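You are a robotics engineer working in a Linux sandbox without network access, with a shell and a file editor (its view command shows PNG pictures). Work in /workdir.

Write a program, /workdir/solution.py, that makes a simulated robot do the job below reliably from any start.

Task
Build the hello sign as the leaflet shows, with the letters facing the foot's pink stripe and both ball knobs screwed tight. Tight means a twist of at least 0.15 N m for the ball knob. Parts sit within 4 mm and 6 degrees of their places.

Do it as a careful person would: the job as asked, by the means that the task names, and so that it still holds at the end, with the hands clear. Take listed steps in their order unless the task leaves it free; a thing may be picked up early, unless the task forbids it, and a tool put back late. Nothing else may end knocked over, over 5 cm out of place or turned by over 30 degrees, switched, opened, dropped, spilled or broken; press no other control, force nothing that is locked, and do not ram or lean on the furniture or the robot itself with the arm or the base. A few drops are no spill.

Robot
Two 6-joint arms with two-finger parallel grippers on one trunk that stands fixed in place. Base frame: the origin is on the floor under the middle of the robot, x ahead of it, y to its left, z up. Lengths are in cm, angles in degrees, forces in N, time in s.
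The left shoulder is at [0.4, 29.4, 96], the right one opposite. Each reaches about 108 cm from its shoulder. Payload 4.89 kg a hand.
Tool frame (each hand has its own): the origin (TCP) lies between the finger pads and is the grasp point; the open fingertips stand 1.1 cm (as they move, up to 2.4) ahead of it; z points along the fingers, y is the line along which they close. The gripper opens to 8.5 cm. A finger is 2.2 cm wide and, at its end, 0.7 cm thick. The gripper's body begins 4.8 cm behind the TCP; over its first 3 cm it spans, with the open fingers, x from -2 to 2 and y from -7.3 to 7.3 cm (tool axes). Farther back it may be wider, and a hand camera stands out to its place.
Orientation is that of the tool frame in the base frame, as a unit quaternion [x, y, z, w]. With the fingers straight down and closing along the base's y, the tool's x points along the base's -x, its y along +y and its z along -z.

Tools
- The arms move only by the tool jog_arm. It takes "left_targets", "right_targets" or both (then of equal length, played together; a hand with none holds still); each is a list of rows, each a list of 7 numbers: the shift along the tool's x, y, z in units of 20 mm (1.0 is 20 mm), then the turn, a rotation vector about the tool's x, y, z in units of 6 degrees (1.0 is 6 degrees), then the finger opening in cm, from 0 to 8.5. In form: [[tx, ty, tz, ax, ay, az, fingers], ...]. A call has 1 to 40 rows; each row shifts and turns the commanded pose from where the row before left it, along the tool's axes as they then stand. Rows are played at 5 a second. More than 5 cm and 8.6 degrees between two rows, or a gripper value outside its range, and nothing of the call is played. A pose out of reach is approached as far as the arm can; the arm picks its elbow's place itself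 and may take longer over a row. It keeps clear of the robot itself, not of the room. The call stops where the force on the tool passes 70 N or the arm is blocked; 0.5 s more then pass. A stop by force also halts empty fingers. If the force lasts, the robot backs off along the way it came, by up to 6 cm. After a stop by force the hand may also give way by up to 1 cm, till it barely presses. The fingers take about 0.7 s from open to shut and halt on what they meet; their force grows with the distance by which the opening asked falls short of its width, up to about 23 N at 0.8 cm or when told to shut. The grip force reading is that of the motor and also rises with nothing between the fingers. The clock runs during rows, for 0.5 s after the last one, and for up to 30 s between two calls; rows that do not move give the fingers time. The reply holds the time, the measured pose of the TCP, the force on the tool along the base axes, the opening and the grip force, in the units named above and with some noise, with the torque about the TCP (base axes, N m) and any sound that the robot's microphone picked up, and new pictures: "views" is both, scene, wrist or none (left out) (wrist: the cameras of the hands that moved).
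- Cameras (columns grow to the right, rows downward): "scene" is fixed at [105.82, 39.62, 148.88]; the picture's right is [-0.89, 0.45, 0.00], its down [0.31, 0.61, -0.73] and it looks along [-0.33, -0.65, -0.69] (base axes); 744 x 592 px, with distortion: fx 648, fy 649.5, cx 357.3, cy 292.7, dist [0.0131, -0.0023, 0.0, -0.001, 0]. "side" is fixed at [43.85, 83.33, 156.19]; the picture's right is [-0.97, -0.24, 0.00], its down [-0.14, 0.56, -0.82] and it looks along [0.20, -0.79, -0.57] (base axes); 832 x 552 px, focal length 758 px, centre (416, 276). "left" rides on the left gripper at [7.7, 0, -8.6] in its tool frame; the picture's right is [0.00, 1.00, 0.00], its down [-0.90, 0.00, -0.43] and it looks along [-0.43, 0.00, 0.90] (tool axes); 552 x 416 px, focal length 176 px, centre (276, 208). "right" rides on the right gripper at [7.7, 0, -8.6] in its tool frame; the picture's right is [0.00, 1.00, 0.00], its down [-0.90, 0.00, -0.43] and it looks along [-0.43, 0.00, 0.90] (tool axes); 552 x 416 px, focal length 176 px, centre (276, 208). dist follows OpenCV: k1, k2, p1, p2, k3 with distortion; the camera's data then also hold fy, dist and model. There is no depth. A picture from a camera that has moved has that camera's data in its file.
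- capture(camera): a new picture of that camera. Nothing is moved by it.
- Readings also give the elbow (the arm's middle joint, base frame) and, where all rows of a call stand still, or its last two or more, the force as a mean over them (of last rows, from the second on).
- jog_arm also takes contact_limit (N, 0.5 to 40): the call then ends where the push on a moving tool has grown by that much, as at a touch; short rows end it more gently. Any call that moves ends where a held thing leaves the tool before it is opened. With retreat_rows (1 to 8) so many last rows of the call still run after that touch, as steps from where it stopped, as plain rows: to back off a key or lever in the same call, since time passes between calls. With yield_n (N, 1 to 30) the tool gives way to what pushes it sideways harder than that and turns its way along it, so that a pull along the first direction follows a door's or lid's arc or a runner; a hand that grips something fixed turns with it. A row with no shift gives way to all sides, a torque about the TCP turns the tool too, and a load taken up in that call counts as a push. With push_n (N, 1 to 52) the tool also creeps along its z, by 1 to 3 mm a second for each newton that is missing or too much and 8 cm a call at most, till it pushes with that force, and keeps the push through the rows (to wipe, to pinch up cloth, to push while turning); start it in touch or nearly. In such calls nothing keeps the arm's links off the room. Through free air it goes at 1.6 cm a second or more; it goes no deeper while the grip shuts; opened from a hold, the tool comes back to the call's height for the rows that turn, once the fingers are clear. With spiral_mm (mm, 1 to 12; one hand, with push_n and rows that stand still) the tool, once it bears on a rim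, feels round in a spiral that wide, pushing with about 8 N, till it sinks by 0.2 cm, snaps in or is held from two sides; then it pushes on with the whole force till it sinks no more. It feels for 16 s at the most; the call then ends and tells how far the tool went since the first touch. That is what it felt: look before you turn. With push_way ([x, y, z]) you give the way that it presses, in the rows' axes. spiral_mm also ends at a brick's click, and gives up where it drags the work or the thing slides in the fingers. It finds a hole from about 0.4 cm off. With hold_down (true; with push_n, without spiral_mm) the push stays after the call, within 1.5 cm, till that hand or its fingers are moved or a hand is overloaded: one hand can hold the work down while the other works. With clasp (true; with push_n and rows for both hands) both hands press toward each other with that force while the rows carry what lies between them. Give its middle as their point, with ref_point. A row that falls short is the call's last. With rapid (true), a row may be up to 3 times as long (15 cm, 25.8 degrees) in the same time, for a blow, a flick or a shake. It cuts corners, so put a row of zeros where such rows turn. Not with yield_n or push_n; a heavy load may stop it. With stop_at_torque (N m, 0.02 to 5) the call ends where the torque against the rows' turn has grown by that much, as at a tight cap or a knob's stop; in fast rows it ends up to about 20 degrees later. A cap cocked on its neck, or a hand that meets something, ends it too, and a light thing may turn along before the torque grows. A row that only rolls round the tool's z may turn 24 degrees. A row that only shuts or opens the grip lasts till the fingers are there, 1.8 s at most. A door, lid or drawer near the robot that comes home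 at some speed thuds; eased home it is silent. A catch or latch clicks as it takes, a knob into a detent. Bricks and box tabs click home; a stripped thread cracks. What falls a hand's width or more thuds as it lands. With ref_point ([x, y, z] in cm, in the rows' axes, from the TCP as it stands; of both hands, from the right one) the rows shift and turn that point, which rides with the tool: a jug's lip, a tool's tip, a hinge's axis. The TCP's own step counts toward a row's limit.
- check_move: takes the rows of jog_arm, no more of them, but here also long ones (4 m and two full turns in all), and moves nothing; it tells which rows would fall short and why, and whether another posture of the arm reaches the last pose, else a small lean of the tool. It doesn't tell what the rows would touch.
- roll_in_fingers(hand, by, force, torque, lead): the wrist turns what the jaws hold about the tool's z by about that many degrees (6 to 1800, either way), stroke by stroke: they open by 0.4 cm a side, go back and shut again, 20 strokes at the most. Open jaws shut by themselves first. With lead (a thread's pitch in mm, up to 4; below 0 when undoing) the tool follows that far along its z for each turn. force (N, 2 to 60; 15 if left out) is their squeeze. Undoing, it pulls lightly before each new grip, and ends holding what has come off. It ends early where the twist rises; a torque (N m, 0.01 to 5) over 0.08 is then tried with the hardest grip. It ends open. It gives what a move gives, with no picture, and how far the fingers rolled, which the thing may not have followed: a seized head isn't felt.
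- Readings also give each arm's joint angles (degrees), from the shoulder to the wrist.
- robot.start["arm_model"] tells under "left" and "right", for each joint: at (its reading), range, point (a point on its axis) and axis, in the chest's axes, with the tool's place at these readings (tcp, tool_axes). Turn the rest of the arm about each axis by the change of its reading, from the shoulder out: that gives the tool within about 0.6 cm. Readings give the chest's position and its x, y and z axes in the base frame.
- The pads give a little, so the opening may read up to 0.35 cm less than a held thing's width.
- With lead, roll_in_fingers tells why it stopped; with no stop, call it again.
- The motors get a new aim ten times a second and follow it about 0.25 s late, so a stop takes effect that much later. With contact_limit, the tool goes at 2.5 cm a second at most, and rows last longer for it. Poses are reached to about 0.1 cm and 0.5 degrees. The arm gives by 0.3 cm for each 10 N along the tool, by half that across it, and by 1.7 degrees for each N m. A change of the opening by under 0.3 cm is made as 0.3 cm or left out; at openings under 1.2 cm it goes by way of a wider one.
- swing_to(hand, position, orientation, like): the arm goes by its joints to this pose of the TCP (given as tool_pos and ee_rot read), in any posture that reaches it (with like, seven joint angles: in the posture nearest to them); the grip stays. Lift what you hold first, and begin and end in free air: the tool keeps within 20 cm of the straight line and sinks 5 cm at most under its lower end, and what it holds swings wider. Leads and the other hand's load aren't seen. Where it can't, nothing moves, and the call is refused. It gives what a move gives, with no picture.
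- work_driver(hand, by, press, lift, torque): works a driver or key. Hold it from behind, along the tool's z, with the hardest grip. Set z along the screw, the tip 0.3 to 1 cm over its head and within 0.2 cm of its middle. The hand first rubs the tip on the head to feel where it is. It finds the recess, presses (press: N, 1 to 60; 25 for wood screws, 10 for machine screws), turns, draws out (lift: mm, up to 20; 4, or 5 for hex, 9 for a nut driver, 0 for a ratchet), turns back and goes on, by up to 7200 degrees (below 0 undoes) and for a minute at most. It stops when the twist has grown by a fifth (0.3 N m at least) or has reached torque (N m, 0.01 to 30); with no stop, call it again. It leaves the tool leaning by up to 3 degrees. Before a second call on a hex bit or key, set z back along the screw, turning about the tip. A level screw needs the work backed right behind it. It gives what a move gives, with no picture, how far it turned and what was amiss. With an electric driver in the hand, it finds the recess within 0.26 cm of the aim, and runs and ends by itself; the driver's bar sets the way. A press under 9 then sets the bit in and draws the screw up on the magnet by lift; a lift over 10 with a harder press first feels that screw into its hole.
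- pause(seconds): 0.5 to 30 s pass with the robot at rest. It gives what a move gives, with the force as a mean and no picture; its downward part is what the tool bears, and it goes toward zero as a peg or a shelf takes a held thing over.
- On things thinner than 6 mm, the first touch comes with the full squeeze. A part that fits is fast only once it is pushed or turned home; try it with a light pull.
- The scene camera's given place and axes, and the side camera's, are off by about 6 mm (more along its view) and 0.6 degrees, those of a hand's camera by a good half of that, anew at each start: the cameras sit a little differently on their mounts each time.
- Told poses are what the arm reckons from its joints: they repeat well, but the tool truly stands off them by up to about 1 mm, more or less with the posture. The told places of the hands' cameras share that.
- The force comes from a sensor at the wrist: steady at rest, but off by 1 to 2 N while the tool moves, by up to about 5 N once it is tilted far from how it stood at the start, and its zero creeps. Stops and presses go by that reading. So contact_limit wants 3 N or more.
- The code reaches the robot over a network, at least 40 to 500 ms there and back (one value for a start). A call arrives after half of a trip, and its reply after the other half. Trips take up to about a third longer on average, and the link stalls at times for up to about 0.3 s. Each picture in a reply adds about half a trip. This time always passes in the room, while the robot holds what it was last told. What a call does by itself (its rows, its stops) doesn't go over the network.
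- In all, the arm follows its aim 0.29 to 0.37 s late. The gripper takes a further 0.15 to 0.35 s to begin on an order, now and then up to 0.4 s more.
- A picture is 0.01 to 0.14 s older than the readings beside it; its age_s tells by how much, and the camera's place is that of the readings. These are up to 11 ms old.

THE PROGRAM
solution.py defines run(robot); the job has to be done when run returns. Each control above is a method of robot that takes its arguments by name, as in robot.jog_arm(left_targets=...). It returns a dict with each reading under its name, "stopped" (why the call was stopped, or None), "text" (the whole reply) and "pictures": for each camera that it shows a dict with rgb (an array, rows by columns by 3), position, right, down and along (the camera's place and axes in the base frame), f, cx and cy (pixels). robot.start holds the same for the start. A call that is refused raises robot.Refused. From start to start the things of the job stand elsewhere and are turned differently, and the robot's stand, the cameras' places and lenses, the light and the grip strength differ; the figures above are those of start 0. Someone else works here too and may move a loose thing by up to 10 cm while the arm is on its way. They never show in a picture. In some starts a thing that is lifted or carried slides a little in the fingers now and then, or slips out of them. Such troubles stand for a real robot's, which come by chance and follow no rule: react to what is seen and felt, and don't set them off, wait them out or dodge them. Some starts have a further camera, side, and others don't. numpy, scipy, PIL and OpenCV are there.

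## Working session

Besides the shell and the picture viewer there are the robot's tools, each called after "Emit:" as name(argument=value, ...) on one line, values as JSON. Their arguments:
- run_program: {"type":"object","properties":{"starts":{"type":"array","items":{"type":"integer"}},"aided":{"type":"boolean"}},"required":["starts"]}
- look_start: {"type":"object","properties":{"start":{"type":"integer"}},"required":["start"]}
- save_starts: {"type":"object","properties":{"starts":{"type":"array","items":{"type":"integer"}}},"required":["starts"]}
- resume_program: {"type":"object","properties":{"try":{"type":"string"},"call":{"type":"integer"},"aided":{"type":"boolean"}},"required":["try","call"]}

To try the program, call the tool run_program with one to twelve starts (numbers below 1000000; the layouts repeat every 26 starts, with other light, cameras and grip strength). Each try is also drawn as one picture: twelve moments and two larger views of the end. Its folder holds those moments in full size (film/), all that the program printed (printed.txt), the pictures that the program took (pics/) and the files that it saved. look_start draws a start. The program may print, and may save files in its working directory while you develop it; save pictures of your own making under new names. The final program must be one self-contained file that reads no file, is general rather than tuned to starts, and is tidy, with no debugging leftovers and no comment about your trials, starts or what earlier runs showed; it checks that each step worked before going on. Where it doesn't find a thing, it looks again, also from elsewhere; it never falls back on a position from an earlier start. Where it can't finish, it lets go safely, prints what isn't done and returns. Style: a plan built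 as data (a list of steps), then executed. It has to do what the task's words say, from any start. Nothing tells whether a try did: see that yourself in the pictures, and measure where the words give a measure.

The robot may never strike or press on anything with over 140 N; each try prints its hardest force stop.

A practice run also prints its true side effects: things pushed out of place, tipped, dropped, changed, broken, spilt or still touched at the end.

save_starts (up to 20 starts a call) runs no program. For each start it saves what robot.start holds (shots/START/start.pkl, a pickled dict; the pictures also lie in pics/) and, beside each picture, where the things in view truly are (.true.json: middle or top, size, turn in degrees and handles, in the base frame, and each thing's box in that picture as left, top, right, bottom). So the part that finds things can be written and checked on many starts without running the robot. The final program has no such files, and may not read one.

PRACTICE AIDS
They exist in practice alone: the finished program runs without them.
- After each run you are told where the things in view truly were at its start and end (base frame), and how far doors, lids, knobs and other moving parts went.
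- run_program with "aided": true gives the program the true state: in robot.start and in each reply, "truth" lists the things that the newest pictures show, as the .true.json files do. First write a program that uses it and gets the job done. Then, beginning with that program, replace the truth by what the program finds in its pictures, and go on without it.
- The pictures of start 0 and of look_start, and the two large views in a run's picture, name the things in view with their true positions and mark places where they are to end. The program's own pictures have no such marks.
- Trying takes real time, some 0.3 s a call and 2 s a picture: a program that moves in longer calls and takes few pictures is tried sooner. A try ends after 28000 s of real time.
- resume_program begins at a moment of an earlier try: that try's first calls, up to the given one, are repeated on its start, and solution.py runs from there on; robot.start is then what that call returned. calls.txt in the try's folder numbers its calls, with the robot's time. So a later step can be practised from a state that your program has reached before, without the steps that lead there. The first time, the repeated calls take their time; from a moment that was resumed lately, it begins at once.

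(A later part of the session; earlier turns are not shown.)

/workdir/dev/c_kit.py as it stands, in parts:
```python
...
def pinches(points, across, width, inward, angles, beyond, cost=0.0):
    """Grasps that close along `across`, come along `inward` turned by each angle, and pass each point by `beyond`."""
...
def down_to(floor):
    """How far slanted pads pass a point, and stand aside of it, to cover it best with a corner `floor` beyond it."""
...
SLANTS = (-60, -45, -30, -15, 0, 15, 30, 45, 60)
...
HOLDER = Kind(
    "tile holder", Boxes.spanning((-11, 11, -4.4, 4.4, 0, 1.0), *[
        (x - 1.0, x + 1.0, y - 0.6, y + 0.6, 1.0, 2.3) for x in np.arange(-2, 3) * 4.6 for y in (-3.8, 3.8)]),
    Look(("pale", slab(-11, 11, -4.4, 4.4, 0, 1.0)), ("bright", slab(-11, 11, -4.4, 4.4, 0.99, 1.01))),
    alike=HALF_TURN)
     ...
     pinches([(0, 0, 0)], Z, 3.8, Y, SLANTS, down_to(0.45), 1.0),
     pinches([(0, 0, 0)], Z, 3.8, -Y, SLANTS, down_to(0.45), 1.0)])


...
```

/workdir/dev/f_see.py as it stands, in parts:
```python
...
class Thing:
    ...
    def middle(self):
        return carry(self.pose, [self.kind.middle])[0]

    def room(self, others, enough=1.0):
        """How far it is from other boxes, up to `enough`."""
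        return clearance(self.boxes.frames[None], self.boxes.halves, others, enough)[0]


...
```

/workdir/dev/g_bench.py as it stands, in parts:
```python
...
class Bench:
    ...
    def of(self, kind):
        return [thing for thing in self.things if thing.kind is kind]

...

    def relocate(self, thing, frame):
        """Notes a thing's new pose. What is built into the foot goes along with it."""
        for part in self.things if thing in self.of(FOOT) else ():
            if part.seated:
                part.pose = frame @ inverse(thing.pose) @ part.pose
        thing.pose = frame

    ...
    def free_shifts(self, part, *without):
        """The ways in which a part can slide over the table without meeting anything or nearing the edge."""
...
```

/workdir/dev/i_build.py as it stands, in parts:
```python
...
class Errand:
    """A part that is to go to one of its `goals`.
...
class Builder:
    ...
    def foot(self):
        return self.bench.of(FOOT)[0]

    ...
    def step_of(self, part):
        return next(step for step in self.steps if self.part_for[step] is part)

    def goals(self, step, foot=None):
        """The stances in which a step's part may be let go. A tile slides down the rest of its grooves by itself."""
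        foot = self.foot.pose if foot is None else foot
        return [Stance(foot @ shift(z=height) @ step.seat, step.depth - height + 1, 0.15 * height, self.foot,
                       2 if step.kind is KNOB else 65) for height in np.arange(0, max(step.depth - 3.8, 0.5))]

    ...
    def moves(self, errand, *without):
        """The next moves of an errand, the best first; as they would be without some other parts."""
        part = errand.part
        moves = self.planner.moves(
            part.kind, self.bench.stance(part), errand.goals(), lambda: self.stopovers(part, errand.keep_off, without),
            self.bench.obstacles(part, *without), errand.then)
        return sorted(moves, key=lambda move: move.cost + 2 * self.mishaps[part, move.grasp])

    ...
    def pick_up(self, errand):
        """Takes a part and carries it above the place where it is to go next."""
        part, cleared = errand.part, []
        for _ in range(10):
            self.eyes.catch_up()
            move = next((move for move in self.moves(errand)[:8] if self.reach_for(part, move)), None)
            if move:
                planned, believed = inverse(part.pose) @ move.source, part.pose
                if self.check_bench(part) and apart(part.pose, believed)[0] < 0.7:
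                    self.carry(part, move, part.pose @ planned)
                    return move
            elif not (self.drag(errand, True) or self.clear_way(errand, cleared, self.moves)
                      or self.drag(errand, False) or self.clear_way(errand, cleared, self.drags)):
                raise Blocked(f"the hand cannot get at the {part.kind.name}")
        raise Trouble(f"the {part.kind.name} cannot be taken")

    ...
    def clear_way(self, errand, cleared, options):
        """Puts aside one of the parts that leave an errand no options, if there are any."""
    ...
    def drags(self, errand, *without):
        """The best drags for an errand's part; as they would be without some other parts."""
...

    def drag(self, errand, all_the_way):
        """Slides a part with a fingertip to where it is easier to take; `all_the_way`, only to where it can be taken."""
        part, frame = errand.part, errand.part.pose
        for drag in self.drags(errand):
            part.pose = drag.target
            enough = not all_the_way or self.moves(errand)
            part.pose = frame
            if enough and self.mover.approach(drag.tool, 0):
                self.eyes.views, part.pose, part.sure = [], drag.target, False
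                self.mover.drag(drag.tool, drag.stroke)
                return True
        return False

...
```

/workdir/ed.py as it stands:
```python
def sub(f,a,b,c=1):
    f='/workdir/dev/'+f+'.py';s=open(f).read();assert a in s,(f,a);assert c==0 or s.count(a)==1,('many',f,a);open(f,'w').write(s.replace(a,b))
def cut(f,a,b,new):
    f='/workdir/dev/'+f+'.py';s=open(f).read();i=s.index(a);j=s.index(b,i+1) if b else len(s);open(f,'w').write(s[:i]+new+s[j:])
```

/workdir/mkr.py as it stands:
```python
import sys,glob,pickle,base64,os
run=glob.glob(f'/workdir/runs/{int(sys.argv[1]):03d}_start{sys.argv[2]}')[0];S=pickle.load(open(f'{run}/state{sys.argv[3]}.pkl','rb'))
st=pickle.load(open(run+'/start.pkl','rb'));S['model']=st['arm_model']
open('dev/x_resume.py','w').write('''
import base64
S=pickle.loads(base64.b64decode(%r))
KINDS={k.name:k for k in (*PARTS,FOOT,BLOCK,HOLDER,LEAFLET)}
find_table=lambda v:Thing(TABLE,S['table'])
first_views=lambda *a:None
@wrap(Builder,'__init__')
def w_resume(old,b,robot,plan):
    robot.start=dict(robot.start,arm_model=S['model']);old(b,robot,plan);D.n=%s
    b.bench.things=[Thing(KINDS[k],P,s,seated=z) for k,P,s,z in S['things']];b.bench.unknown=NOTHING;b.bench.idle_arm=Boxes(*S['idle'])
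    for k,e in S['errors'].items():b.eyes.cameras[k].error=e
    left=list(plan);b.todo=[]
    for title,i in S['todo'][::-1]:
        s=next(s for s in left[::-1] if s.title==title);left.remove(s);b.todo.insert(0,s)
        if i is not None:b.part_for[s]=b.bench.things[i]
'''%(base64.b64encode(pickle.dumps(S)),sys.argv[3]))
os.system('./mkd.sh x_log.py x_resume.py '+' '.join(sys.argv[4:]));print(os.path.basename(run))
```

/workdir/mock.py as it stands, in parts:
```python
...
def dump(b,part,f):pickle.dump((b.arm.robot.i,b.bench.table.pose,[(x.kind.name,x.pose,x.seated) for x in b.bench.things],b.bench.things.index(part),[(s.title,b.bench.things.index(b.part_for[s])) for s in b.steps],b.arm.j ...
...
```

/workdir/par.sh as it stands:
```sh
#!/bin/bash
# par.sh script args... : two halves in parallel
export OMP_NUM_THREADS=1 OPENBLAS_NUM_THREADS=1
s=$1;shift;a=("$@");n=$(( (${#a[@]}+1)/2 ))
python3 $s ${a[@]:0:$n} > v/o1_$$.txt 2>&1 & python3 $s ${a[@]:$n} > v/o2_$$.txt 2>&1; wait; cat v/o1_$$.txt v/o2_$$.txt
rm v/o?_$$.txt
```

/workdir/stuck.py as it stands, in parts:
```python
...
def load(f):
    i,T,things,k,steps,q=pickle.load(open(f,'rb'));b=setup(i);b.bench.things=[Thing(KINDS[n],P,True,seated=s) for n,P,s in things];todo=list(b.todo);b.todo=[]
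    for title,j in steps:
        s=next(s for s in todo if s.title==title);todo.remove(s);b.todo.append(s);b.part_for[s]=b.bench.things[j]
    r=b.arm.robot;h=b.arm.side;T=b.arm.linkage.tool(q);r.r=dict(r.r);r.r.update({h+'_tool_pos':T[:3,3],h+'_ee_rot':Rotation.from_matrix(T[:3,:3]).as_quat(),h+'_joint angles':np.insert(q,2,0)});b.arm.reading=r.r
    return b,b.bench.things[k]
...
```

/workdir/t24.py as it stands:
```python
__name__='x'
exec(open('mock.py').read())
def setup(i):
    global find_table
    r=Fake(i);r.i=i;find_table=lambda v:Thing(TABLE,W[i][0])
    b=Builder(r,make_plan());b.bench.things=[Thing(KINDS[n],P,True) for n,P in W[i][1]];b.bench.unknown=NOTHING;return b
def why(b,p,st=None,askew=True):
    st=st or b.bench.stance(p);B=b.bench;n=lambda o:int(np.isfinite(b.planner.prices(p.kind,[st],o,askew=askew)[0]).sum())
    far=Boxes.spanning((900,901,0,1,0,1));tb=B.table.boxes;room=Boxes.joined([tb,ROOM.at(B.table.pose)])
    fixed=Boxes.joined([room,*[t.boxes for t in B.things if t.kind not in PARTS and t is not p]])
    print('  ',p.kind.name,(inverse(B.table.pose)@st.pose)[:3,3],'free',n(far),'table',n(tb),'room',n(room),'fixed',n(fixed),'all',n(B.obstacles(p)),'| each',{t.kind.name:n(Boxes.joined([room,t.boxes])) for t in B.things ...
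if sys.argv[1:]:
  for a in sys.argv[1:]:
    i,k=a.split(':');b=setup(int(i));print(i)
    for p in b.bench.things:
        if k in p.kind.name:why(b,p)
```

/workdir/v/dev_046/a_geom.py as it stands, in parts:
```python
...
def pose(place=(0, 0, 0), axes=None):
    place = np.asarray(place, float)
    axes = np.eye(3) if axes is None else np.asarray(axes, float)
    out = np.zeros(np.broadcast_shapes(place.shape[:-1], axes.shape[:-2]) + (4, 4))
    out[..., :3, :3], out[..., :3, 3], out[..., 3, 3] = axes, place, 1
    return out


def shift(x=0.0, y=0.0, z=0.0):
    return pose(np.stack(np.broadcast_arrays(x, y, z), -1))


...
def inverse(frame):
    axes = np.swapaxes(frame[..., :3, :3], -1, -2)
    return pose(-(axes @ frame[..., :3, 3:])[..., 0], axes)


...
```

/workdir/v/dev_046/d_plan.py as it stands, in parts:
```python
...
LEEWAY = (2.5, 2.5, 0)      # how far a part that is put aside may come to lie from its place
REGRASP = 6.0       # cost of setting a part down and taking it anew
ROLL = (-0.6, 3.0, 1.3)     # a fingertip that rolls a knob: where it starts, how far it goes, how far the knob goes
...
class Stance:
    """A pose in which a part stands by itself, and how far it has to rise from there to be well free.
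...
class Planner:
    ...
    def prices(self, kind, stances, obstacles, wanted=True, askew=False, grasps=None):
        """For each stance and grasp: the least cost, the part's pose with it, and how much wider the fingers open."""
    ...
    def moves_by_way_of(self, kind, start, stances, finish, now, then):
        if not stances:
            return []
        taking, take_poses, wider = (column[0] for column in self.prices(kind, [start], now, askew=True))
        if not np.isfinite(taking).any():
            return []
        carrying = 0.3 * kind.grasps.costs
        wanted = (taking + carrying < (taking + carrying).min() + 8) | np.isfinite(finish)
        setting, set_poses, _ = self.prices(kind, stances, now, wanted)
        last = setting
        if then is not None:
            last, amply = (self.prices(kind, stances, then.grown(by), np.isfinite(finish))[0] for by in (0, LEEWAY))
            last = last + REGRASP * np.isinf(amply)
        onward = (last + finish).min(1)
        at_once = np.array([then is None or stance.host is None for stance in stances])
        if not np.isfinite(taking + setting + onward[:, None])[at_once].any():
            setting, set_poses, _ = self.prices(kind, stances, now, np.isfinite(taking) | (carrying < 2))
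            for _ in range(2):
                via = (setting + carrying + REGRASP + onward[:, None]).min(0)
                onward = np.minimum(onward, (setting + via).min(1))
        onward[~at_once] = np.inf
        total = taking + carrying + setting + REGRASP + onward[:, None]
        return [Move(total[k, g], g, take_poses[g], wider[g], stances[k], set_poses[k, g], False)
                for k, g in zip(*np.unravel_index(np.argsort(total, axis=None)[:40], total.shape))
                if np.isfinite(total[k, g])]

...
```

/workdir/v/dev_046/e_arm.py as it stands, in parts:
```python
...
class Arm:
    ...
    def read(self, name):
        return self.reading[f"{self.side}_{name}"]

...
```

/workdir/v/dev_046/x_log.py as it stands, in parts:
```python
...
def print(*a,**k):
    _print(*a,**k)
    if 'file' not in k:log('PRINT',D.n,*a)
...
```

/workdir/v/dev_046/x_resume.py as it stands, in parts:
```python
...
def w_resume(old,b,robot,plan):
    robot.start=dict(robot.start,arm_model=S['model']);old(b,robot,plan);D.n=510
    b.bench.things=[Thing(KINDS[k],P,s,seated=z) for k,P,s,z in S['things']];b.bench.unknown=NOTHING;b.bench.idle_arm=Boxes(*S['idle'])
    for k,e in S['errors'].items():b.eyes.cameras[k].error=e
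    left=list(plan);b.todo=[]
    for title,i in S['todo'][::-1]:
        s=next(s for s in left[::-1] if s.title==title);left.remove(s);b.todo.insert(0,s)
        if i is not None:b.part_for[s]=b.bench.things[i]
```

```bash
cd /workdir && cp -r dev v/dev_047 && python3 - <<'EOF'
from ed import *
sub('c_kit','''     pinches([(0, 0, 0)], Z, 3.8, -Y, SLANTS, down_to(0.45), 1.0)])
''','''     pinches([(0, 0, 0)], Z, 3.8, -Y, SLANTS, down_to(0.45), 1.0),
     *[pinches([(-2.2, 0, 0), (2.2, 0, 0)], Z, 3.8, side * Y, SLANTS, down_to(0.45), 8.0) for side in (1, -1)]])
''')
sub('d_plan','''        taking, take_poses, wider = (column[0] for column in self.prices(kind, [start], now, askew=True))
        if not np.isfinite(taking).any():
            return []
''','''        for height in SHALLOWER:
            source = Stance(shift(z=height) @ start.pose, start.rise)
            taking, take_poses, wider = (column[0] for column in self.prices(kind, [source], now, askew=True))
            if np.isfinite(taking).any():
                break
        else:
            return []
''')
sub('d_plan','''REGRASP = 6.0 ''','''SHALLOWER = (0, 0.2, 0.4)   # by how much a part is taken higher up where the fingertips have no room
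REGRASP = 6.0 ''')
EOF
cat > t101.py <<'EOF'
import sys;A=sys.argv[1:];sys.argv=[sys.argv[0],'-']
exec(open('stuck.py').read())
for f in A:
    b,p=load(f);step=b.step_of(p);t=time.process_time();m=b.moves(Errand(p,lambda:b.goals(step)))
    H=[t.kind.name for t in b.bench.things if t is not p and t.room(p.boxes)<.15]
    print(f.split('stuck_')[-1][:-4],p.kind.name,'z %.1f'%(p.middle[2]-74),p.pose[2,:3].round(1),H,(m[0].grasp,round(m[0].cost),round((m[0].source-p.pose)[2,3],1)) if m else 'NONE')
EOF
./par.sh t101.py v/real_47_78.pkl v/lean/*.pkl | sed 's/np.[a-z]*64//g' | cut -c1-140
```

```text
v/real_47_78 letter H z 2.3 [ 0.5 -0.8  0. ] ['foot', 'tile holder'] ((173), 23, (0.0))
0_10 letter L z 2.1 [-0.2 -1.   0. ] ['tile holder'] NONE
0_13 letter H z 2.7 [0.1 0.9 0.4] ['foot', 'tile holder'] ((180), 34, (0.0))
0_14 letter H z 2.5 [0.3 1.  0.1] ['tile holder'] ((127), 25, (0.2))
0_15 rail z 4.6 [0. 0. 1.] ['foot'] NONE
0_17 knob z 1.9 [ 1.  0. -0.] ['tile holder'] ((20), 16, (0.2))
0_19 knob z 1.9 [ 1. -0. -0.] ['tile holder'] ((17), 16, (0.2))
0_21 heart z 4.6 [0. 1. 0.] ['foot'] NONE
0_27 purple tulip z 2.7 [-0.7  0.  -0.7] ['post', 'foot', 'tile holder'] ((22), 15, (0.2))
0_5 letter O z 2.8 [-0.  0.  1.] ['tile holder'] NONE
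0_6 letter O z 3.0 [-0.3  0.9 -0.3] ['foot', 'tile holder', 'letter L'] NONE
0_7 letter L z 2.0 [-0.  -0.5  0.9] ['letter E'] NONE
1_11 letter E z 3.5 [ 0.3 -1.   0.1] ['knob', 'foot'] ((171), 23, (0.0))
1_12 letter E z 4.7 [-0.  1.  0.] ['foot'] ((202), 23, (0.0))
1_13 letter H z 1.6 [-0.  -0.8  0.6] ['knob'] NONE
1_15 rail z 4.5 [-0.  1.  0.] ['tulip block'] NONE
1_18 knob z 5.0 [1. 0. 0.] ['foot'] NONE
1_19 knob z 5.0 [ 1.  0. -0.] ['foot'] ((69), 22, (0.4))
1_20 heart z 3.8 [-0.  1. -0.] ['tulip block'] NONE
1_21 heart z 4.6 [ 0.  1. -0.] ['foot'] ((90), 21, (0.2))
1_8 letter L z 2.0 [ 0.4 -0.9  0.1] ['tile holder'] NONE
2_14 letter H z 1.8 [0.4 0.9 0. ] ['tile holder'] ((182), 20, (0.0))
2_18 knob z 5.0 [ 1.  0. -0.] ['foot'] ((69), 26, (0.4))
2_20 knob z 1.9 [ 1. -0. -0.] ['tile holder'] ((60), 26, (0.2))
2_22 heart z 4.6 [0. 1. 0.] ['foot'] ((81), 20, (0.2))
2_8 letter L z 1.6 [0. 1. 0.] ['tile holder'] ((86), 21, (0.2))
3_16 rail z 1.9 [-0.1  1.   0. ] ['tile holder'] NONE
3_17 knob z 5.0 [ 1.  0. -0.] ['foot'] NONE
3_18 knob z 5.0 [ 1. -0. -0.] ['foot'] ((69), 26, (0.4))
3_19 knob z 5.0 [1. 0. 0.] ['foot'] NONE
3_21 heart z 3.8 [-0.  1.  0.] ['tulip block'] ((71), 9, (0.2))
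3_22 heart z 4.6 [-0.  1.  0.] ['foot'] NONE
3_24 yellow tulip z 5.2 [-1.  0. -0.] ['post', 'foot'] ((21), 13, (0.4))
3_25 red tulip z 5.2 [-1. -0.  0.] ['foot'] ((36), 14, (0.2))
3_8 letter L z 1.9 [0.4 0.9 0. ] ['tulip block'] NONE
5_10 letter L z 1.3 [ 0.1 -1.  -0.3] ['tile holder'] ((167), 23, (0.0))
5_12 letter E z 2.0 [0.  0.5 0.8] ['tulip block', 'letter H'] NONE
5_18 knob z 5.0 [ 1. -0.  0.] ['foot'] NONE
5_19 knob z 5.0 [ 1. -0.  0.] ['foot'] ((80), 27, (0.2))
5_21 heart z 4.6 [0. 1. 0.] ['foot'] ((99), 19, (0.2))
5_22 heart z 4.6 [-0.  1. -0.] ['foot'] NONE
7_17 knob z 5.0 [ 1. -0. -0.] ['foot'] ((47), 29, (0.2))
7_19 knob z 5.0 [ 1.  0. -0.] ['foot'] ((47), 28, (0.2))
7_20 heart z 3.8 [0. 1. 0.] ['tulip block'] ((89), 21, (0.2))
7_21 heart z 4.6 [-0.  1.  0.] ['foot'] ((92), 20, (0.2))
7_25 red tulip z 5.2 [-1.  0.  0.] ['foot'] NONE
7_5 letter O z 1.2 [ 0.1 -1.   0.1] ['tile holder', 'letter H'] ((153), 29, (0.0))
7_6 letter O z 4.7 [-0.  1.  0.] ['foot'] ((210), 44, (0.0))
7_7 letter L z 2.4 [-0.3 -0.8  0.4] ['foot', 'tile holder'] ((110), 23, (0.2))
```

```bash
cd /workdir && cat > t102.py <<'EOF'
import sys;A=sys.argv[1:];sys.argv=[sys.argv[0],'-']
exec(open('stuck.py').read())
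for f in A:
    b,p=load(f'v/lean/stuck_{f}.pkl');print(f,'foot frame',(inverse(b.foot.pose)@p.pose)[:3,3],'holder',(inverse(b.bench.of(HOLDER)[0].pose)@p.pose)[:3,3],len(b.bench.free_shifts(p)));why(b,p)
EOF
./par.sh t102.py 0_10 0_5 0_6 0_7 1_13 1_15 1_8 3_16 3_8 5_12 0_15 3_17| sed 's/np.[a-z]*64//g' | cut -c1-220; grep -n "HAND_MARGINS\|def hand_shape" -A12 dev/b_arm.py | head -60
```

```text
0_10 foot frame [ 1.42 13.13  2.04] holder [2.16 0.54 2.09] 0
   letter L [19.16 59.94  2.04] free 62 table 56 room 56 fixed 9 all 0 | each {'post': 35, 'tile holder': 11}
0_5 foot frame [ 6.03 10.19  2.84] holder [ 7.28 -1.38  2.89] 0
   letter O [24.28 58.02  2.84] free 42 table 37 room 37 fixed 17 all 0 | each {'tile holder': 19}
0_6 foot frame [8.91 7.7  3.06] holder [10.61 -3.22  3.11] 4
   letter O [27.61 56.18  3.06] free 24 table 8 room 8 fixed 5 all 0 | each {'post': 0, 'foot': 5}
0_7 foot frame [-4.32 -5.76  1.92] holder [  0.47 -19.14   1.97] 1
   letter L [17.47 40.26  1.92] free 68 table 27 room 26 fixed 8 all 1 | each {'post': 10, 'foot': 8}
1_13 foot frame [ 8.1  10.63  1.56] holder [ 15.27 -30.72   1.61] 17
   letter H [32.27 28.68  1.56] free 41 table 9 room 8 fixed 6 all 0 | each {'post': 4, 'red tulip': 4}
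1_15 foot frame [18.46 -9.49  4.48] holder [ -4.67 -41.42   4.53] 17
   rail [12.33 17.98  4.48] free 0 table 0 room 0 fixed 0 all 0 | each {}
1_8 foot frame [-16.83   7.78   1.91] holder [11.98 -5.83  1.96] 29
   letter L [28.98 53.57  1.91] free 21 table 4 room 4 fixed 4 all 4 | each {}
3_16 foot frame [-15.04  -9.28   1.88] holder [-3.65 -7.96  1.93] 5
   rail [13.35 51.44  1.88] free 0 table 0 room 0 fixed 0 all 0 | each {}
3_8 foot frame [ 4.53 -7.54  1.98] holder [ -6.02 -27.47   2.03] 10
   letter L [10.98 31.93  1.98] free 78 table 37 room 37 fixed 0 all 0 | each {'foot': 2, 'yellow tulip': 25}
5_12 foot frame [  8.37 -10.82   2.02] holder [ -6.79 -29.37   2.07] 4
   letter E [10.19 30.04  2.02] free 66 table 39 room 37 fixed 4 all 0 | each {'post': 10, 'foot': 17, 'tulip block': 24, 'letter L': 19, 'letter H': 10}
0_15 foot frame [ 3.05 -3.87  4.59] holder [  7.29 -15.76   4.64] 38
   rail [24.29 43.64  4.59] free 70 table 70 room 70 fixed 70 all 0 | each {'post': 28, 'letter O': 30, 'letter L': 48, 'letter E': 42}
3_17 foot frame [0.53 2.6  4.98] holder [  4.73 -25.66   5.03] 33
   knob [21.73 33.74  4.98] free 101 table 97 room 97 fixed 28 all 0 | each {'post': 40, 'foot': 28, 'letter O': 14, 'letter L': 49}
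19:HAND_MARGINS = np.array([0.1] * 2 + [0.15] * 2 + [0.3] * 9)[:, None]
20-
21-
22-class Linkage:
23-    """One arm's kinematics, elbow up and wrist outward. The left arm is the right one's mirror image."""
24-
25-    def __init__(self, side, start):
26-        self.side = side
27-        self.base = np.add(start["chest position"], start["arm_model"][side]["point"][0])
28-        hand = 1 if side == "right" else -1
29-        self.mirror = pose(self.base, np.diag([1, hand, 1]))
30-        self.unmirror = np.diag([1.0, hand, 1, 1])
31-
--
83:def hand_shape(gap):
84-    """The hand as boxes in the tool frame; the pads come first."""
85-    tip, inner = float(fingertip(gap)), gap / 2
86-    spans = [(1.1, 0.7, 3.75, 0.0), (0.8, 1.25, 4.2, 0.7), (1.4, 3.1, 5.4, 3.8)]
87-    fingers = Boxes.spanning(*[(-x, x, side * inner, side * (inner + y), tip - back, tip - front)
88-                               for x, y, back, front in spans for side in (-1, 1)])
89-    ends = np.array([(0, inner + 2.5, tip - 5), (0, min(5.9 + 0.15 * gap, 6.6), -6.2 - 0.29 * gap)])
90-    ends = np.array([ends * (1, -1, 1), ends])
91-    along = ends[:, 1] - ends[:, 0]
92-    levers = Boxes(aimed(ends.mean(1), along, X), np.tile([0.6, 1.4, np.linalg.norm(along[0]) / 2 + 0.5], (2, 1)))
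93-    body = Boxes.spanning((-1.95, 1.95, -inner - 1.6, inner + 1.6, -6.5, tip - 4.1), (-2, 2, -6.4, 6.4, -9.7, -6.0),
94-                          (-3.75, 3.75, -3.9, 3.9, -14, -7.9), (-5.6, -3, -1.8, 1.8, -12, -8),
95-                          (3.7, 9.9, -1.3, 1.3, -12.4, -8.1))
```

```bash
cd /workdir && python3 - <<'EOF'
from ed import *
sub('i_build','''                      or self.drag(errand, False) or self.clear_way(errand, cleared, self.drags)):
''','''                      or self.drag(errand, False) or self.clear_way(errand, cleared, self.drags)
                      or self.drag(errand, False, *self.bench.beneath(part))):
''')
sub('i_build','''    def drag(self, errand, all_the_way):
        """Slides a part with a fingertip to where it is easier to take; `all_the_way`, only to where it can be taken."""
        part, frame = errand.part, errand.part.pose
        for drag in self.drags(errand):
''','''    def drag(self, errand, all_the_way, *over):
        """Slides a part to where it is easier to take, maybe over things; `all_the_way`, to where it can be taken."""
        part, frame = errand.part, errand.part.pose
        for drag in self.drags(errand, *over):
''')
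sub('g_bench','''    def relocate(self, thing, frame):''','''    def beneath(self, part):
        """The things that a part lies or leans on."""
        return [thing for thing in self.things if thing.middle[2] < part.middle[2] and thing.room(part.boxes) < 0.3]

    def relocate(self, thing, frame):''')
EOF
grep -n "class Thing" -A32 dev/*.py | grep -v "^dev/x" | cut -c1-150; timeout 500 ./par.sh stuck.py v/real_47_78.pkl $(for a in 0_10 0_5 5_10 7_7 0_13 0_27; do echo v/lean/stuck_$a.pkl; done) | cut -c1-150
```

```text
dev/f_see.py:17:class Thing:
dev/f_see.py-18-    kind: Kind
dev/f_see.py-19-    pose: np.ndarray = None
dev/f_see.py-20-    sure: bool = False      # it need not be examined
dev/f_see.py-21-    guessed: bool = False   # it could not be seen which way round it is
dev/f_see.py-22-    handled: bool = False   # it has been in the fingers
dev/f_see.py-23-    seated: bool = False    # it has been built in
dev/f_see.py-24-
dev/f_see.py-25-    @property
dev/f_see.py-26-    def boxes(self):
dev/f_see.py-27-        return self.kind.boxes.at(self.pose)
dev/f_see.py-28-
dev/f_see.py-29-    @property
dev/f_see.py-30-    def middle(self):
dev/f_see.py-31-        return carry(self.pose, [self.kind.middle])[0]
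dev/f_see.py-32-
dev/f_see.py-33-    def room(self, others, enough=1.0):
dev/f_see.py-34-        """How far it is from other boxes, up to `enough`."""
dev/f_see.py-35-        return clearance(self.boxes.frames[None], self.boxes.halves, others, enough)[0]
dev/f_see.py-36-
dev/f_see.py-37-
dev/f_see.py-38-@dataclass(eq=False)
dev/f_see.py-39-class Camera:
dev/f_see.py-40-    """How far a camera may be off its told pose, and how far it was found to be."""
dev/f_see.py-41-    spread: tuple
dev/f_see.py-42-    error: np.ndarray = field(default_factory=lambda: np.zeros(6))
dev/f_see.py-43-
dev/f_see.py-44-
dev/f_see.py-45-def tone(rgb):
dev/f_see.py-46-    """Pixel values on a scale on which a change of light is a shift."""
dev/f_see.py-47-    return np.log((rgb + 10) / (295 - rgb))
dev/f_see.py-48-
dev/f_see.py-49-
v/real_47_78 letter H [19. 54.] [ 1. -1.  0.] (1, 38) ok H~ H~ H 2.2s
0_10 letter L [19. 60.] [-0. -1.  0.] (0, 56) ok H^ L~ L~ L 14.1s
0_5 letter O [24. 58.] [-0.  0.  1.] (0, 37) ok DRAG O 2.6s
5_10 letter L [ 5. 59.] [ 0. -1. -0.] (5, 9) ok L~ L~ L 2.8s
7_7 letter L [20. 54.] [-0. -1.  0.] (0, 29) ok L~ L~ L 2.4s
0_13 letter H [20. 55.] [0. 1. 0.] (1, 48) ok H~ H~ H~ H 3.7s
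0_27 purple tulip [25. 54.] [-1.  0. -1.] (0, 19) ok purple~ purple 1.4s
```

```bash
cd /workdir && cat dev/h_eyes.py
```

```text
# ---------------------------------------------------------------- looking

SURVEY = [(18, 42), (12, 22), (28, 22), (30, 44), (28, 64), (10, 64), (8, 42), (10, 12), (20, 36)]
NEAR, FAR = 16.0, 30.0      # distances of the hand's camera


def camera_for(name):
    return Camera((0.6, 0.6, 1.0, 0.6, 0.6, 0.6) if name == "scene" else (0.4, 0.4, 0.5, 0.4, 0.4, 0.4))


def first_views(robot, arms):
    boxes = Boxes.joined(arm.boxes for arm in arms)
    return [View(robot.start["pictures"][name], camera_for(name), boxes) for name in ("scene", "left", "right")]


class Eyes:
    """Keeps the bench up to date through the scene camera and the working hand's camera."""

    def __init__(self, mover):
        self.mover, self.arm, self.bench = mover, mover.arm, mover.bench
        self.cameras = {name: camera_for(name) for name in (self.arm.side, "scene")}
        self.views = []     # the views since anything was last moved
        self.alarms = collections.Counter()     # by thing: how often it was doubted since it last moved
        self.random = np.random.default_rng(2)

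    def capture(self, name=None):
        name = name or self.arm.side
        picture = self.arm.robot.capture(camera=name)["pictures"][name]
        view = View(picture, self.cameras[name], Boxes.joined([self.arm.boxes, self.bench.idle_arm]))
        view.balance(carry(self.bench.table.pose, grid(np.arange(2.0, 38), np.arange(4.0, 82))), self.bench.blinds())
        self.views.append(view)
        return view

    def viewpoints(self, mark, distance, blinds, face, count=2000):
        """Postures that show a place; first those from a new side, and those that show a face or else its back."""
        draw, outward = self.random.uniform, unit((mark - self.arm.linkage.base) * (1, 1, 0))
        cameras = (turn(np.cross(outward, Z), draw(-10, 45, count)) @ turn(outward, draw(-25, 25, count))
                   @ turn(Z, draw(0, 360, count)) @ turn(X, 180) @ CAMERA_IN_TOOL)
        rays = unit(np.stack([draw(-0.6, 0.6, count), draw(-0.55, 0.05, count), np.ones(count)], 1))
        sights, ranges = -np.einsum("nij,nj->ni", cameras[:, :3, :3], rays), distance * draw(0.95, 1.6, count)
        cameras[:, :3, 3] = mark + ranges[:, None] * sights
        joints, reached = self.arm.linkage.solve(cameras @ inverse(CAMERA_IN_TOOL))
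        fine = reached & (sights[:, 2] > 0.45) & ~blinds.hide(mark, cameras[:, :3, 3])
        novelty = np.ones(count)
        for frame in (view.frame for view in self.views):
            if np.linalg.norm(frame[:3, 3] - mark) < 1.7 * distance:
                changes = np.hstack([sights - unit(frame[:3, 3] - mark), 0.3 * (cameras[:, :3, 0] - frame[:3, 0])])
                novelty = np.minimum(novelty, np.linalg.norm(changes, axis=1))
        worth = (novelty - 1.2 * ranges / distance - 1.5 * (sights[:, 2] - 0.72) ** 2 - 0.2 * self.mover.planner.strain(joints)
                 - np.linalg.norm((joints - self.arm.joints) * JOINT_SWEEP, axis=1) / 400
                 + np.maximum(1.6 * sights @ face, -1.2 * sights @ face))
        joints = joints[fine][np.argsort(-worth[fine])]
        return joints[self.mover.planner.slack(joints, self.arm.gap, self.bench.obstacles(), enough=2.5) > 2.4] \
            if len(joints) else joints

    def look(self, mark, distance, thing=None, face=(0, 0, 0)):
        """Takes a picture of a place from a new side."""
        blinds = self.bench.blinds(thing).grown(-0.3)
        if self.arm.gap < 2.5 and not self.mover.part and self.mover.planner.slack(self.arm.joints[None], 4, blinds)[0] > 0.5:
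            self.arm.grip(4)
        for farther in (1, 1.6):
            if any(self.mover.go(joints) for joints in self.viewpoints(mark, farther * distance, blinds, face)[:4]):
                break
        return self.capture()

    def look_at(self, thing, distance):
        return self.look(carry(thing.pose, [thing.kind.telltale])[0], distance, thing, thing.pose[:3, :3] @ thing.kind.face)

    def scan(self):
        """Looks over the whole table; anew if that ends elsewhere than it first seemed to."""
        table = self.bench.table
        for _ in range(3):
            self.views, believed = [], table.pose
            for number, place in enumerate(SURVEY):
                self.look(self.bench.place(*place), FAR)
                if number % 4 == 0:
                    self.capture("scene")
            table.pose = to_table_end(believed, np.arange(-40, 8, 0.5), self.views)
            if apart(believed, table.pose)[0] < 6:
                return

    def survey(self):
        """Finds every thing on the table, and works out how far the cameras are off."""
        bench = self.bench
        bench.things, bench.unknown = [], UNSURVEYED
        self.scan()
        bench.things.append(find_leaflet(self.views, bench.table.pose))
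        overviews = [view for view in self.views if view.camera is self.cameras["scene"]]
        self.views = [view for view in self.views if view not in overviews]
        self.calibrate((8, 6, 4, 3))
        self.add(Thing(FOOT))
        self.calibrate((8, 6, 4, 3, 2))
        self.views += overviews
        self.calibrate((5, 4, 3, 2, 2), overviews)
        self.search(bench.things[-1])
        for kind in (*TULIPS, BLOCK, HOLDER, HEART, *TILES, TILE_L, POST, POST, RAIL, KNOB, KNOB):
            thing = Thing(kind)
            if kind is BLOCK:
                red, purple = (bench.of(tulip)[0].pose[:3, 3] for tulip in (RED_TULIP, PURPLE_TULIP))
                thing.pose = pose((red + purple) / 2 - 0.6 * Z) @ turn(Z, heading(red - purple))
            self.add(thing)
        self.calibrate((5, 4, 3, 2, 2), overviews)
        bench.unknown = NOTHING

    def add(self, thing):
        self.search(thing)
        self.bench.things.append(thing)

    def calibrate(self, reaches, far_off=()):
        """Corrects the cameras and all that has been found; first, roughly, the camera of the views `far_off`."""
        things = [self.bench.table, *self.bench.things]
        if far_off:
            align(far_off, things, self.bench.blinds)
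        fit(things, self.views, self.bench.blinds, ON_TABLE, reaches, cameras=list(self.cameras.values()))

    def spot(self, thing):
        """Looks for a thing in the views at hand, and tells whether it is in them."""
        hints = [] if thing.pose is None else [thing.pose]
        found, lead = find(thing.kind, self.views, self.bench.table.pose, self.bench.blinds(thing), hints,
                           upright=thing.kind in TILES and not thing.handled)
        if found:
            self.bench.relocate(thing, found.pose)
            thing.sure = lead > PLAIN
        return bool(found)

    def search(self, thing):
        """Looks at further places of the table till a thing is found."""
        for place in SURVEY:
            if len(self.views) > 1 and self.spot(thing):
                return
            self.look(self.bench.place(*place), FAR)
            self.capture("scene")
        raise Trouble(f"the {thing.kind.name} is nowhere to be seen")

    def examine(self, thing):
        """Looks at a thing from near, and from further sides, till it is plain where and how it lies."""
        for _ in range(6 if thing.kind is POST else 4):
            self.look_at(thing, NEAR)
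            if len(self.views) < 2:
                self.capture("scene")
            believed = thing.middle
            self.search(thing)
            moved = np.linalg.norm(thing.middle - believed)
            self.alarms[thing] *= moved < 1
            if thing.sure and moved < 4:
                break
        thing.sure, thing.guessed = True, not thing.sure

    def doubt(self, thing, views):
        """Has a thing examined anew, unless that has twice been for nothing."""
        self.alarms[thing] += 1
        if self.alarms[thing] <= 2:
            thing.sure, self.views = False, list(views)

    def refit(self, thing, views, spread, axes=None, reaches=(6, 4, 2.5, 2), least=0.3):
        """Corrects a thing's pose by a little, or by more where that fits clearly better.

        Tells whether the views bear it out, or None if they hardly show it.
        """
        blinds, moved, far = self.bench.blinds(thing), Thing(thing.kind, thing.pose), Thing(thing.kind, thing.pose)
        fit([moved], views, lambda _: blinds, spread, reaches, axes)
        fit([far], views, lambda _: blinds, 3 * np.array(spread), (2 * reaches[0], 1.4 * reaches[0], *reaches), axes)
        (expected, share), far_share = likeness(moved, views, blinds), likeness(far, views, blinds)[1]
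        if expected > 40 and far_share > share + 0.12 and merit(far, views, blinds) > merit(moved, views, blinds) + 6.5:
            moved, share = far, far_share
        if expected < 12:
            return None
        best, twin = ways(moved, views, blinds)[0]
        turned = differ(thing.kind, twin.pose, moved.pose) and best > merit(moved, views, blinds) + PLAIN
        if share > least or turned:
            self.bench.relocate(thing, twin.pose if turned else moved.pose)
        return bool(share > least and not turned)

    def glance(self):
        """Takes a picture with each camera, and doubts every thing that they should show but do not."""
        views = [self.capture(), self.capture("scene")]
        for thing in self.bench.things:
            if thing.kind is not LEAFLET and thing is not self.mover.part and not thing.seated:
                expected, share = likeness(thing, views, self.bench.blinds(thing))
                if expected > 15 and share < 0.12:
                    self.doubt(thing, views)
        return views

    def catch_up(self):
        """Examines every thing that is in doubt."""
        for thing in self.bench.things:
            if not thing.sure and thing.kind is not LEAFLET:
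                self.examine(thing)

    def confirm(self, part, spread):
        """Tells whether a part is about where it is believed to be, looking from further sides if need be."""
        self.views, believed = [], part.pose
        for distance, least in ((NEAR, 0.65), (NEAR, 0.55), (FAR, 0.3)):
            part.pose = believed
            self.look_at(part, distance)
            if self.refit(part, self.views, spread, least=least):
                return True
        return False
```

```bash
cd /workdir && tail -5 runs/047_start78/calls.txt | cut -c1-150; python3 - <<'EOF'
import pickle
S=pickle.load(open('runs/047_start78/state304.pkl','rb'))
i,T,things,k,steps,q=pickle.load(open('v/real_47_78.pkl','rb'))
S['things']=[(n,things[j][1],su and j!=k,se) for j,(n,P,su,se) in enumerate(S['things'])]
S['todo']=[S['todo'][0],S['todo'][-1]];print(S['todo'])
pickle.dump(S,open('runs/047_start78/state324.pkl','wb'))
EOF
python3 mkr.py 47 78 324; grep -n "^class \|Thing(KINDS" dev/x_resume.py | cut -c1-200; sed -i 's/Thing(KINDS\[k\],P,s,seated=z)/Thing(KINDS[k],P,s,handled=not s,seated=z)/' mkr.py; python3 mkr.py 47 78 324
```

```text
322 642.1 s jog_arm
323 644.0 s jog_arm
324 644.1 s capture
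325 657.1 s jog_arm
326 657.2 s capture
[('slide in the letter H', 8), ('draw the hand back', None)]
047_start78
10:    b.bench.things=[Thing(KINDS[k],P,s,seated=z) for k,P,s,z in S['things']];b.bench.unknown=NOTHING;b.bench.idle_arm=Boxes(*S['idle'])
047_start78
```

Emit:
resume_program(try="047_start78", call=324, aided=true)

```text
start 78: the program ran to its end; ended at 753 s after 59 calls; force stops 0; side effects: none; picture: runs/048_start78/film.png
truly, at the start (base frame, cm): sign foot middle [81.0, -16.6, 76.0], turned 12.0 degrees; grooved post middle [94.7, -9.1, 75.2], turned 179.0 degrees; grooved post middle [95.5, -41.9, 75.2], turned 0.0 degrees; letter tile middle [64.5, -18.0, 75.9], turned 99.0 degrees; letter tile middle [67.3, -27.7, 75.9], turned 105.0 degrees; letter tile middle [91.1, -3.5, 75.9], turned 89.0 degrees; letter tile middle [80.2, -28.1, 75.9], turned -84.0 degrees; letter tile middle [74.1, 12.6, 75.9], turned 170.0 degrees; top rail middle [86.7, -31.2, 74.6], turned 79.0 degrees; heart topper middle [68.5, -52.1, 78.3], turned -82.0 degrees; wooden tulip middle [67.9, -46.5, 82.3], turned -82.0 degrees; wooden tulip middle [66.3, -35.6, 79.8], turned -82.0 degrees; wooden tulip middle [67.0, -41.1, 81.1], turned -82.0 degrees; ball knob middle [78.0, -48.2, 75.3], turned 141.0 degrees; ball knob middle [76.3, -39.8, 75.3], turned -51.0 degrees; tulip block middle [67.4, -44.0, 75.6], turned -82.0 degrees
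truly, at the end (base frame, cm): sign foot middle [81.0, -16.6, 76.0], turned 12.0 degrees; grooved post middle [85.0, -15.8, 87.0], turned -168.0 degrees; grooved post middle [77.1, -17.4, 87.0], turned 12.0 degrees; letter tile middle [81.1, -16.7, 79.9], turned 12.0 degrees; letter tile middle [81.0, -16.7, 87.5], turned 12.0 degrees; letter tile middle [81.0, -16.7, 83.7], turned 12.0 degrees; letter tile middle [80.9, -16.8, 91.3], turned 12.0 degrees; letter tile middle [81.1, -16.7, 95.1], turned 12.0 degrees; top rail middle [86.7, -31.2, 74.6], turned 79.0 degrees; heart topper middle [68.5, -52.1, 78.3], turned -82.0 degrees; wooden tulip middle [67.9, -46.5, 82.3], turned -82.0 degrees; wooden tulip middle [66.3, -35.6, 79.8], turned -82.0 degrees; wooden tulip middle [67.0, -41.1, 81.1], turned -82.0 degrees; ball knob middle [78.0, -48.2, 75.3], turned 141.0 degrees; ball knob middle [76.3, -39.8, 75.3], turned -51.0 degrees
```

```bash
cd /workdir && cat mkd.sh; ./mkd.sh; wc -l solution.py; awk 'length>120{print FILENAME":"FNR": "$0}' dev/[a-i]_*.py; python3 -m pyflakes solution.py 2>&1 | head; python3 - <<'EOF'
import ast,re,collections
s=open('solution.py').read();t=ast.parse(s)
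names=[n.name for n in ast.walk(t) if isinstance(n,(ast.FunctionDef,ast.ClassDef))]
for n in t.body:
    if isinstance(n,ast.Assign):
        for x in n.targets:names+=[y.id for y in ast.walk(x) if isinstance(y,ast.Name)]
for n in ast.walk(t):
    if isinstance(n,ast.AnnAssign):names.append(n.target.id)
    if isinstance(n,ast.Attribute) and isinstance(n.ctx,ast.Store):names.append(n.attr)
    if isinstance(n,ast.arg):names.append(n.arg)
    if isinstance(n,(ast.Import,ast.ImportFrom)):names+=[a.name for a in n.names]
print([n for n in set(names) if len(re.findall(r'\b'+n+r'\b',s))<2])
for f in ast.walk(t):
    if isinstance(f,ast.FunctionDef):
        st={n.id for n in ast.walk(f) if isinstance(n,ast.Name) and isinstance(n.ctx,ast.Store)}|{a.arg for a in f.args.args}
        ld={n.id for n in ast.walk(f) if isinstance(n,ast.Name) and isinstance(n.ctx,ast.Load)}
        u=st-ld-{'_','self'}
        if u:print(f.name,u)
EOF
```

```text
#!/bin/bash
./mk.sh a_geom.py b_arm.py c_kit.py d_plan.py e_arm.py f_see.py g_bench.py h_eyes.py i_build.py "$@"
2288 solution.py
dev/c_kit.py:6:     "table": (0, 999, -1, 0.14), "white": (-135, 45, 0.13, 0.75), "pale": (80, 45, 0.1, 0.55), "brown": (35, 30, 0.22, 1.15),
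dev/c_kit.py:21:     return np.vstack([place + Z * z + 1.01 * radius * turn(Z, np.arange(0, 360, 22.5))[:, :3, 0] for z, radius in levels])
dev/c_kit.py:42:                     samples += [(a + (b - a) * (n + 0.5) / count, (b - a) / count, normals, number) for n in range(count)]
dev/c_kit.py:76:         tools.append(aimed(point + way * (depth - fingertip(width)) + aside * np.cross(across, way), way, side * across))
dev/c_kit.py:232:                   + [pinches([-0.3 * np.sign(across[2]) * across], across, 3.3, -KNOB_UP, (-57, -47, -35, 0, 35, 47, 57), 0.5, 30)
dev/c_kit.py:236: LOBE = np.vstack([carry(shift(0.8, 0, 3.5) @ turn(X, 90), rings(0, (-0.6, 1), (0.6, 1))), slab(0, 0.2, -0.6, 0.6, 1.3, 2)])
dev/d_plan.py:35:             return np.concatenate([self.slack(some, gap, obstacles, load, enough) for some in np.array_split(joints, 8)])
dev/f_see.py:7: TINTS = np.array([turn(Z, direction)[:2, 0] * (least > 0) / (1.2 * least + 0.05) for direction, _, least, _ in HUES.values()]
dev/f_see.py:111:         own = (np.clip(0.5 + (strength - least) / np.abs(least) * 1.4, 0, 1) * np.clip(0.5 + 2 * (1 - strength / most), 0, 1)
dev/f_see.py:198:                         slopes[:, len(things) + cameras.index(outline.view.camera)] = -moments(outline.view.frame, outline)
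dev/f_see.py:362:     """The pose near a place, in any turn, in which a kind of thing best covers its colours as the views agree on them."""
dev/f_see.py:384:         steps = pose(cell * steps[0], Rotation.from_rotvec(0.15 * steps[1].reshape(-1, 3)).as_matrix().reshape(20, 60, 3, 3))
dev/f_see.py:422:         lying = shift(*Thing(kind, starts[1]).middle[:2], TABLE_TOP) @ turn(Z, heading(starts[1][:3, 2])) @ kind.rests[0]
dev/f_see.py:426:     return leaning if leaning and leaning[0][0] > best + (0.2 if alone else 0.05) * (abs(best) + expected / 2) else level
dev/f_see.py:447:             ranked = settle(kind, shift(*ranked[0][1].middle[:2], TABLE_TOP) @ KNOB_TURNS, sharp, blinds, ON_TABLE, ranked)
dev/g_bench.py:73:         liking = -np.maximum([16 - places[:, 0], 22 - places[:, 1], places[:, 1] - 66, far - 82], 0).T @ (0.5, 0.2, 0.3, 0.25)
dev/g_bench.py:193:             aim = pose(mouth[:3, 3]) @ turn(Z, sight) @ shift(along, across) @ turn(Z, angle - sight) @ pose(axes=mouth[:3, :3])
dev/h_eyes.py:51:         worth = (novelty - 1.2 * ranges / distance - 1.5 * (sights[:, 2] - 0.72) ** 2 - 0.2 * self.mover.planner.strain(joints)
dev/h_eyes.py:61:         if self.arm.gap < 2.5 and not self.mover.part and self.mover.planner.slack(self.arm.joints[None], 4, blinds)[0] > 0.5:
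dev/h_eyes.py:69:         return self.look(carry(thing.pose, [thing.kind.telltale])[0], distance, thing, thing.pose[:3, :3] @ thing.kind.face)
dev/i_build.py:10:     """An action of the builder. To build a part in, it brings it from `depth` above to its `seat` in the foot's frame."""
dev/i_build.py:151:         rooms = [clearance(poses[:, None] @ FOOT.boxes.frames, FOOT.boxes.halves, self.bench.blinds(foot, *without), 1) > 0.5
dev/i_build.py:178:         """Where a part can be left for a while: on the table, a post in a socket or the holder, a tulip in the block."""
dev/i_build.py:184:             beds = [Stance(holder.pose @ half @ shift(z=1) @ rest, 2.3, 1.0) for half in HALF_TURN for rest in LYING_POST]
dev/i_build.py:234:         return self.mover.approach(move.source @ grasps.tools[move.grasp], grasps.widths[move.grasp] + PLAY + move.wider)
dev/i_build.py:439:         for move in [*sorted(moves, key=lambda move: move.cost)[:4], Move(0, grasp, None, 0, origin, origin.pose, False)]:
python3.13: No module named pyflakes
['run', '__post_init__', 'numpy']
```

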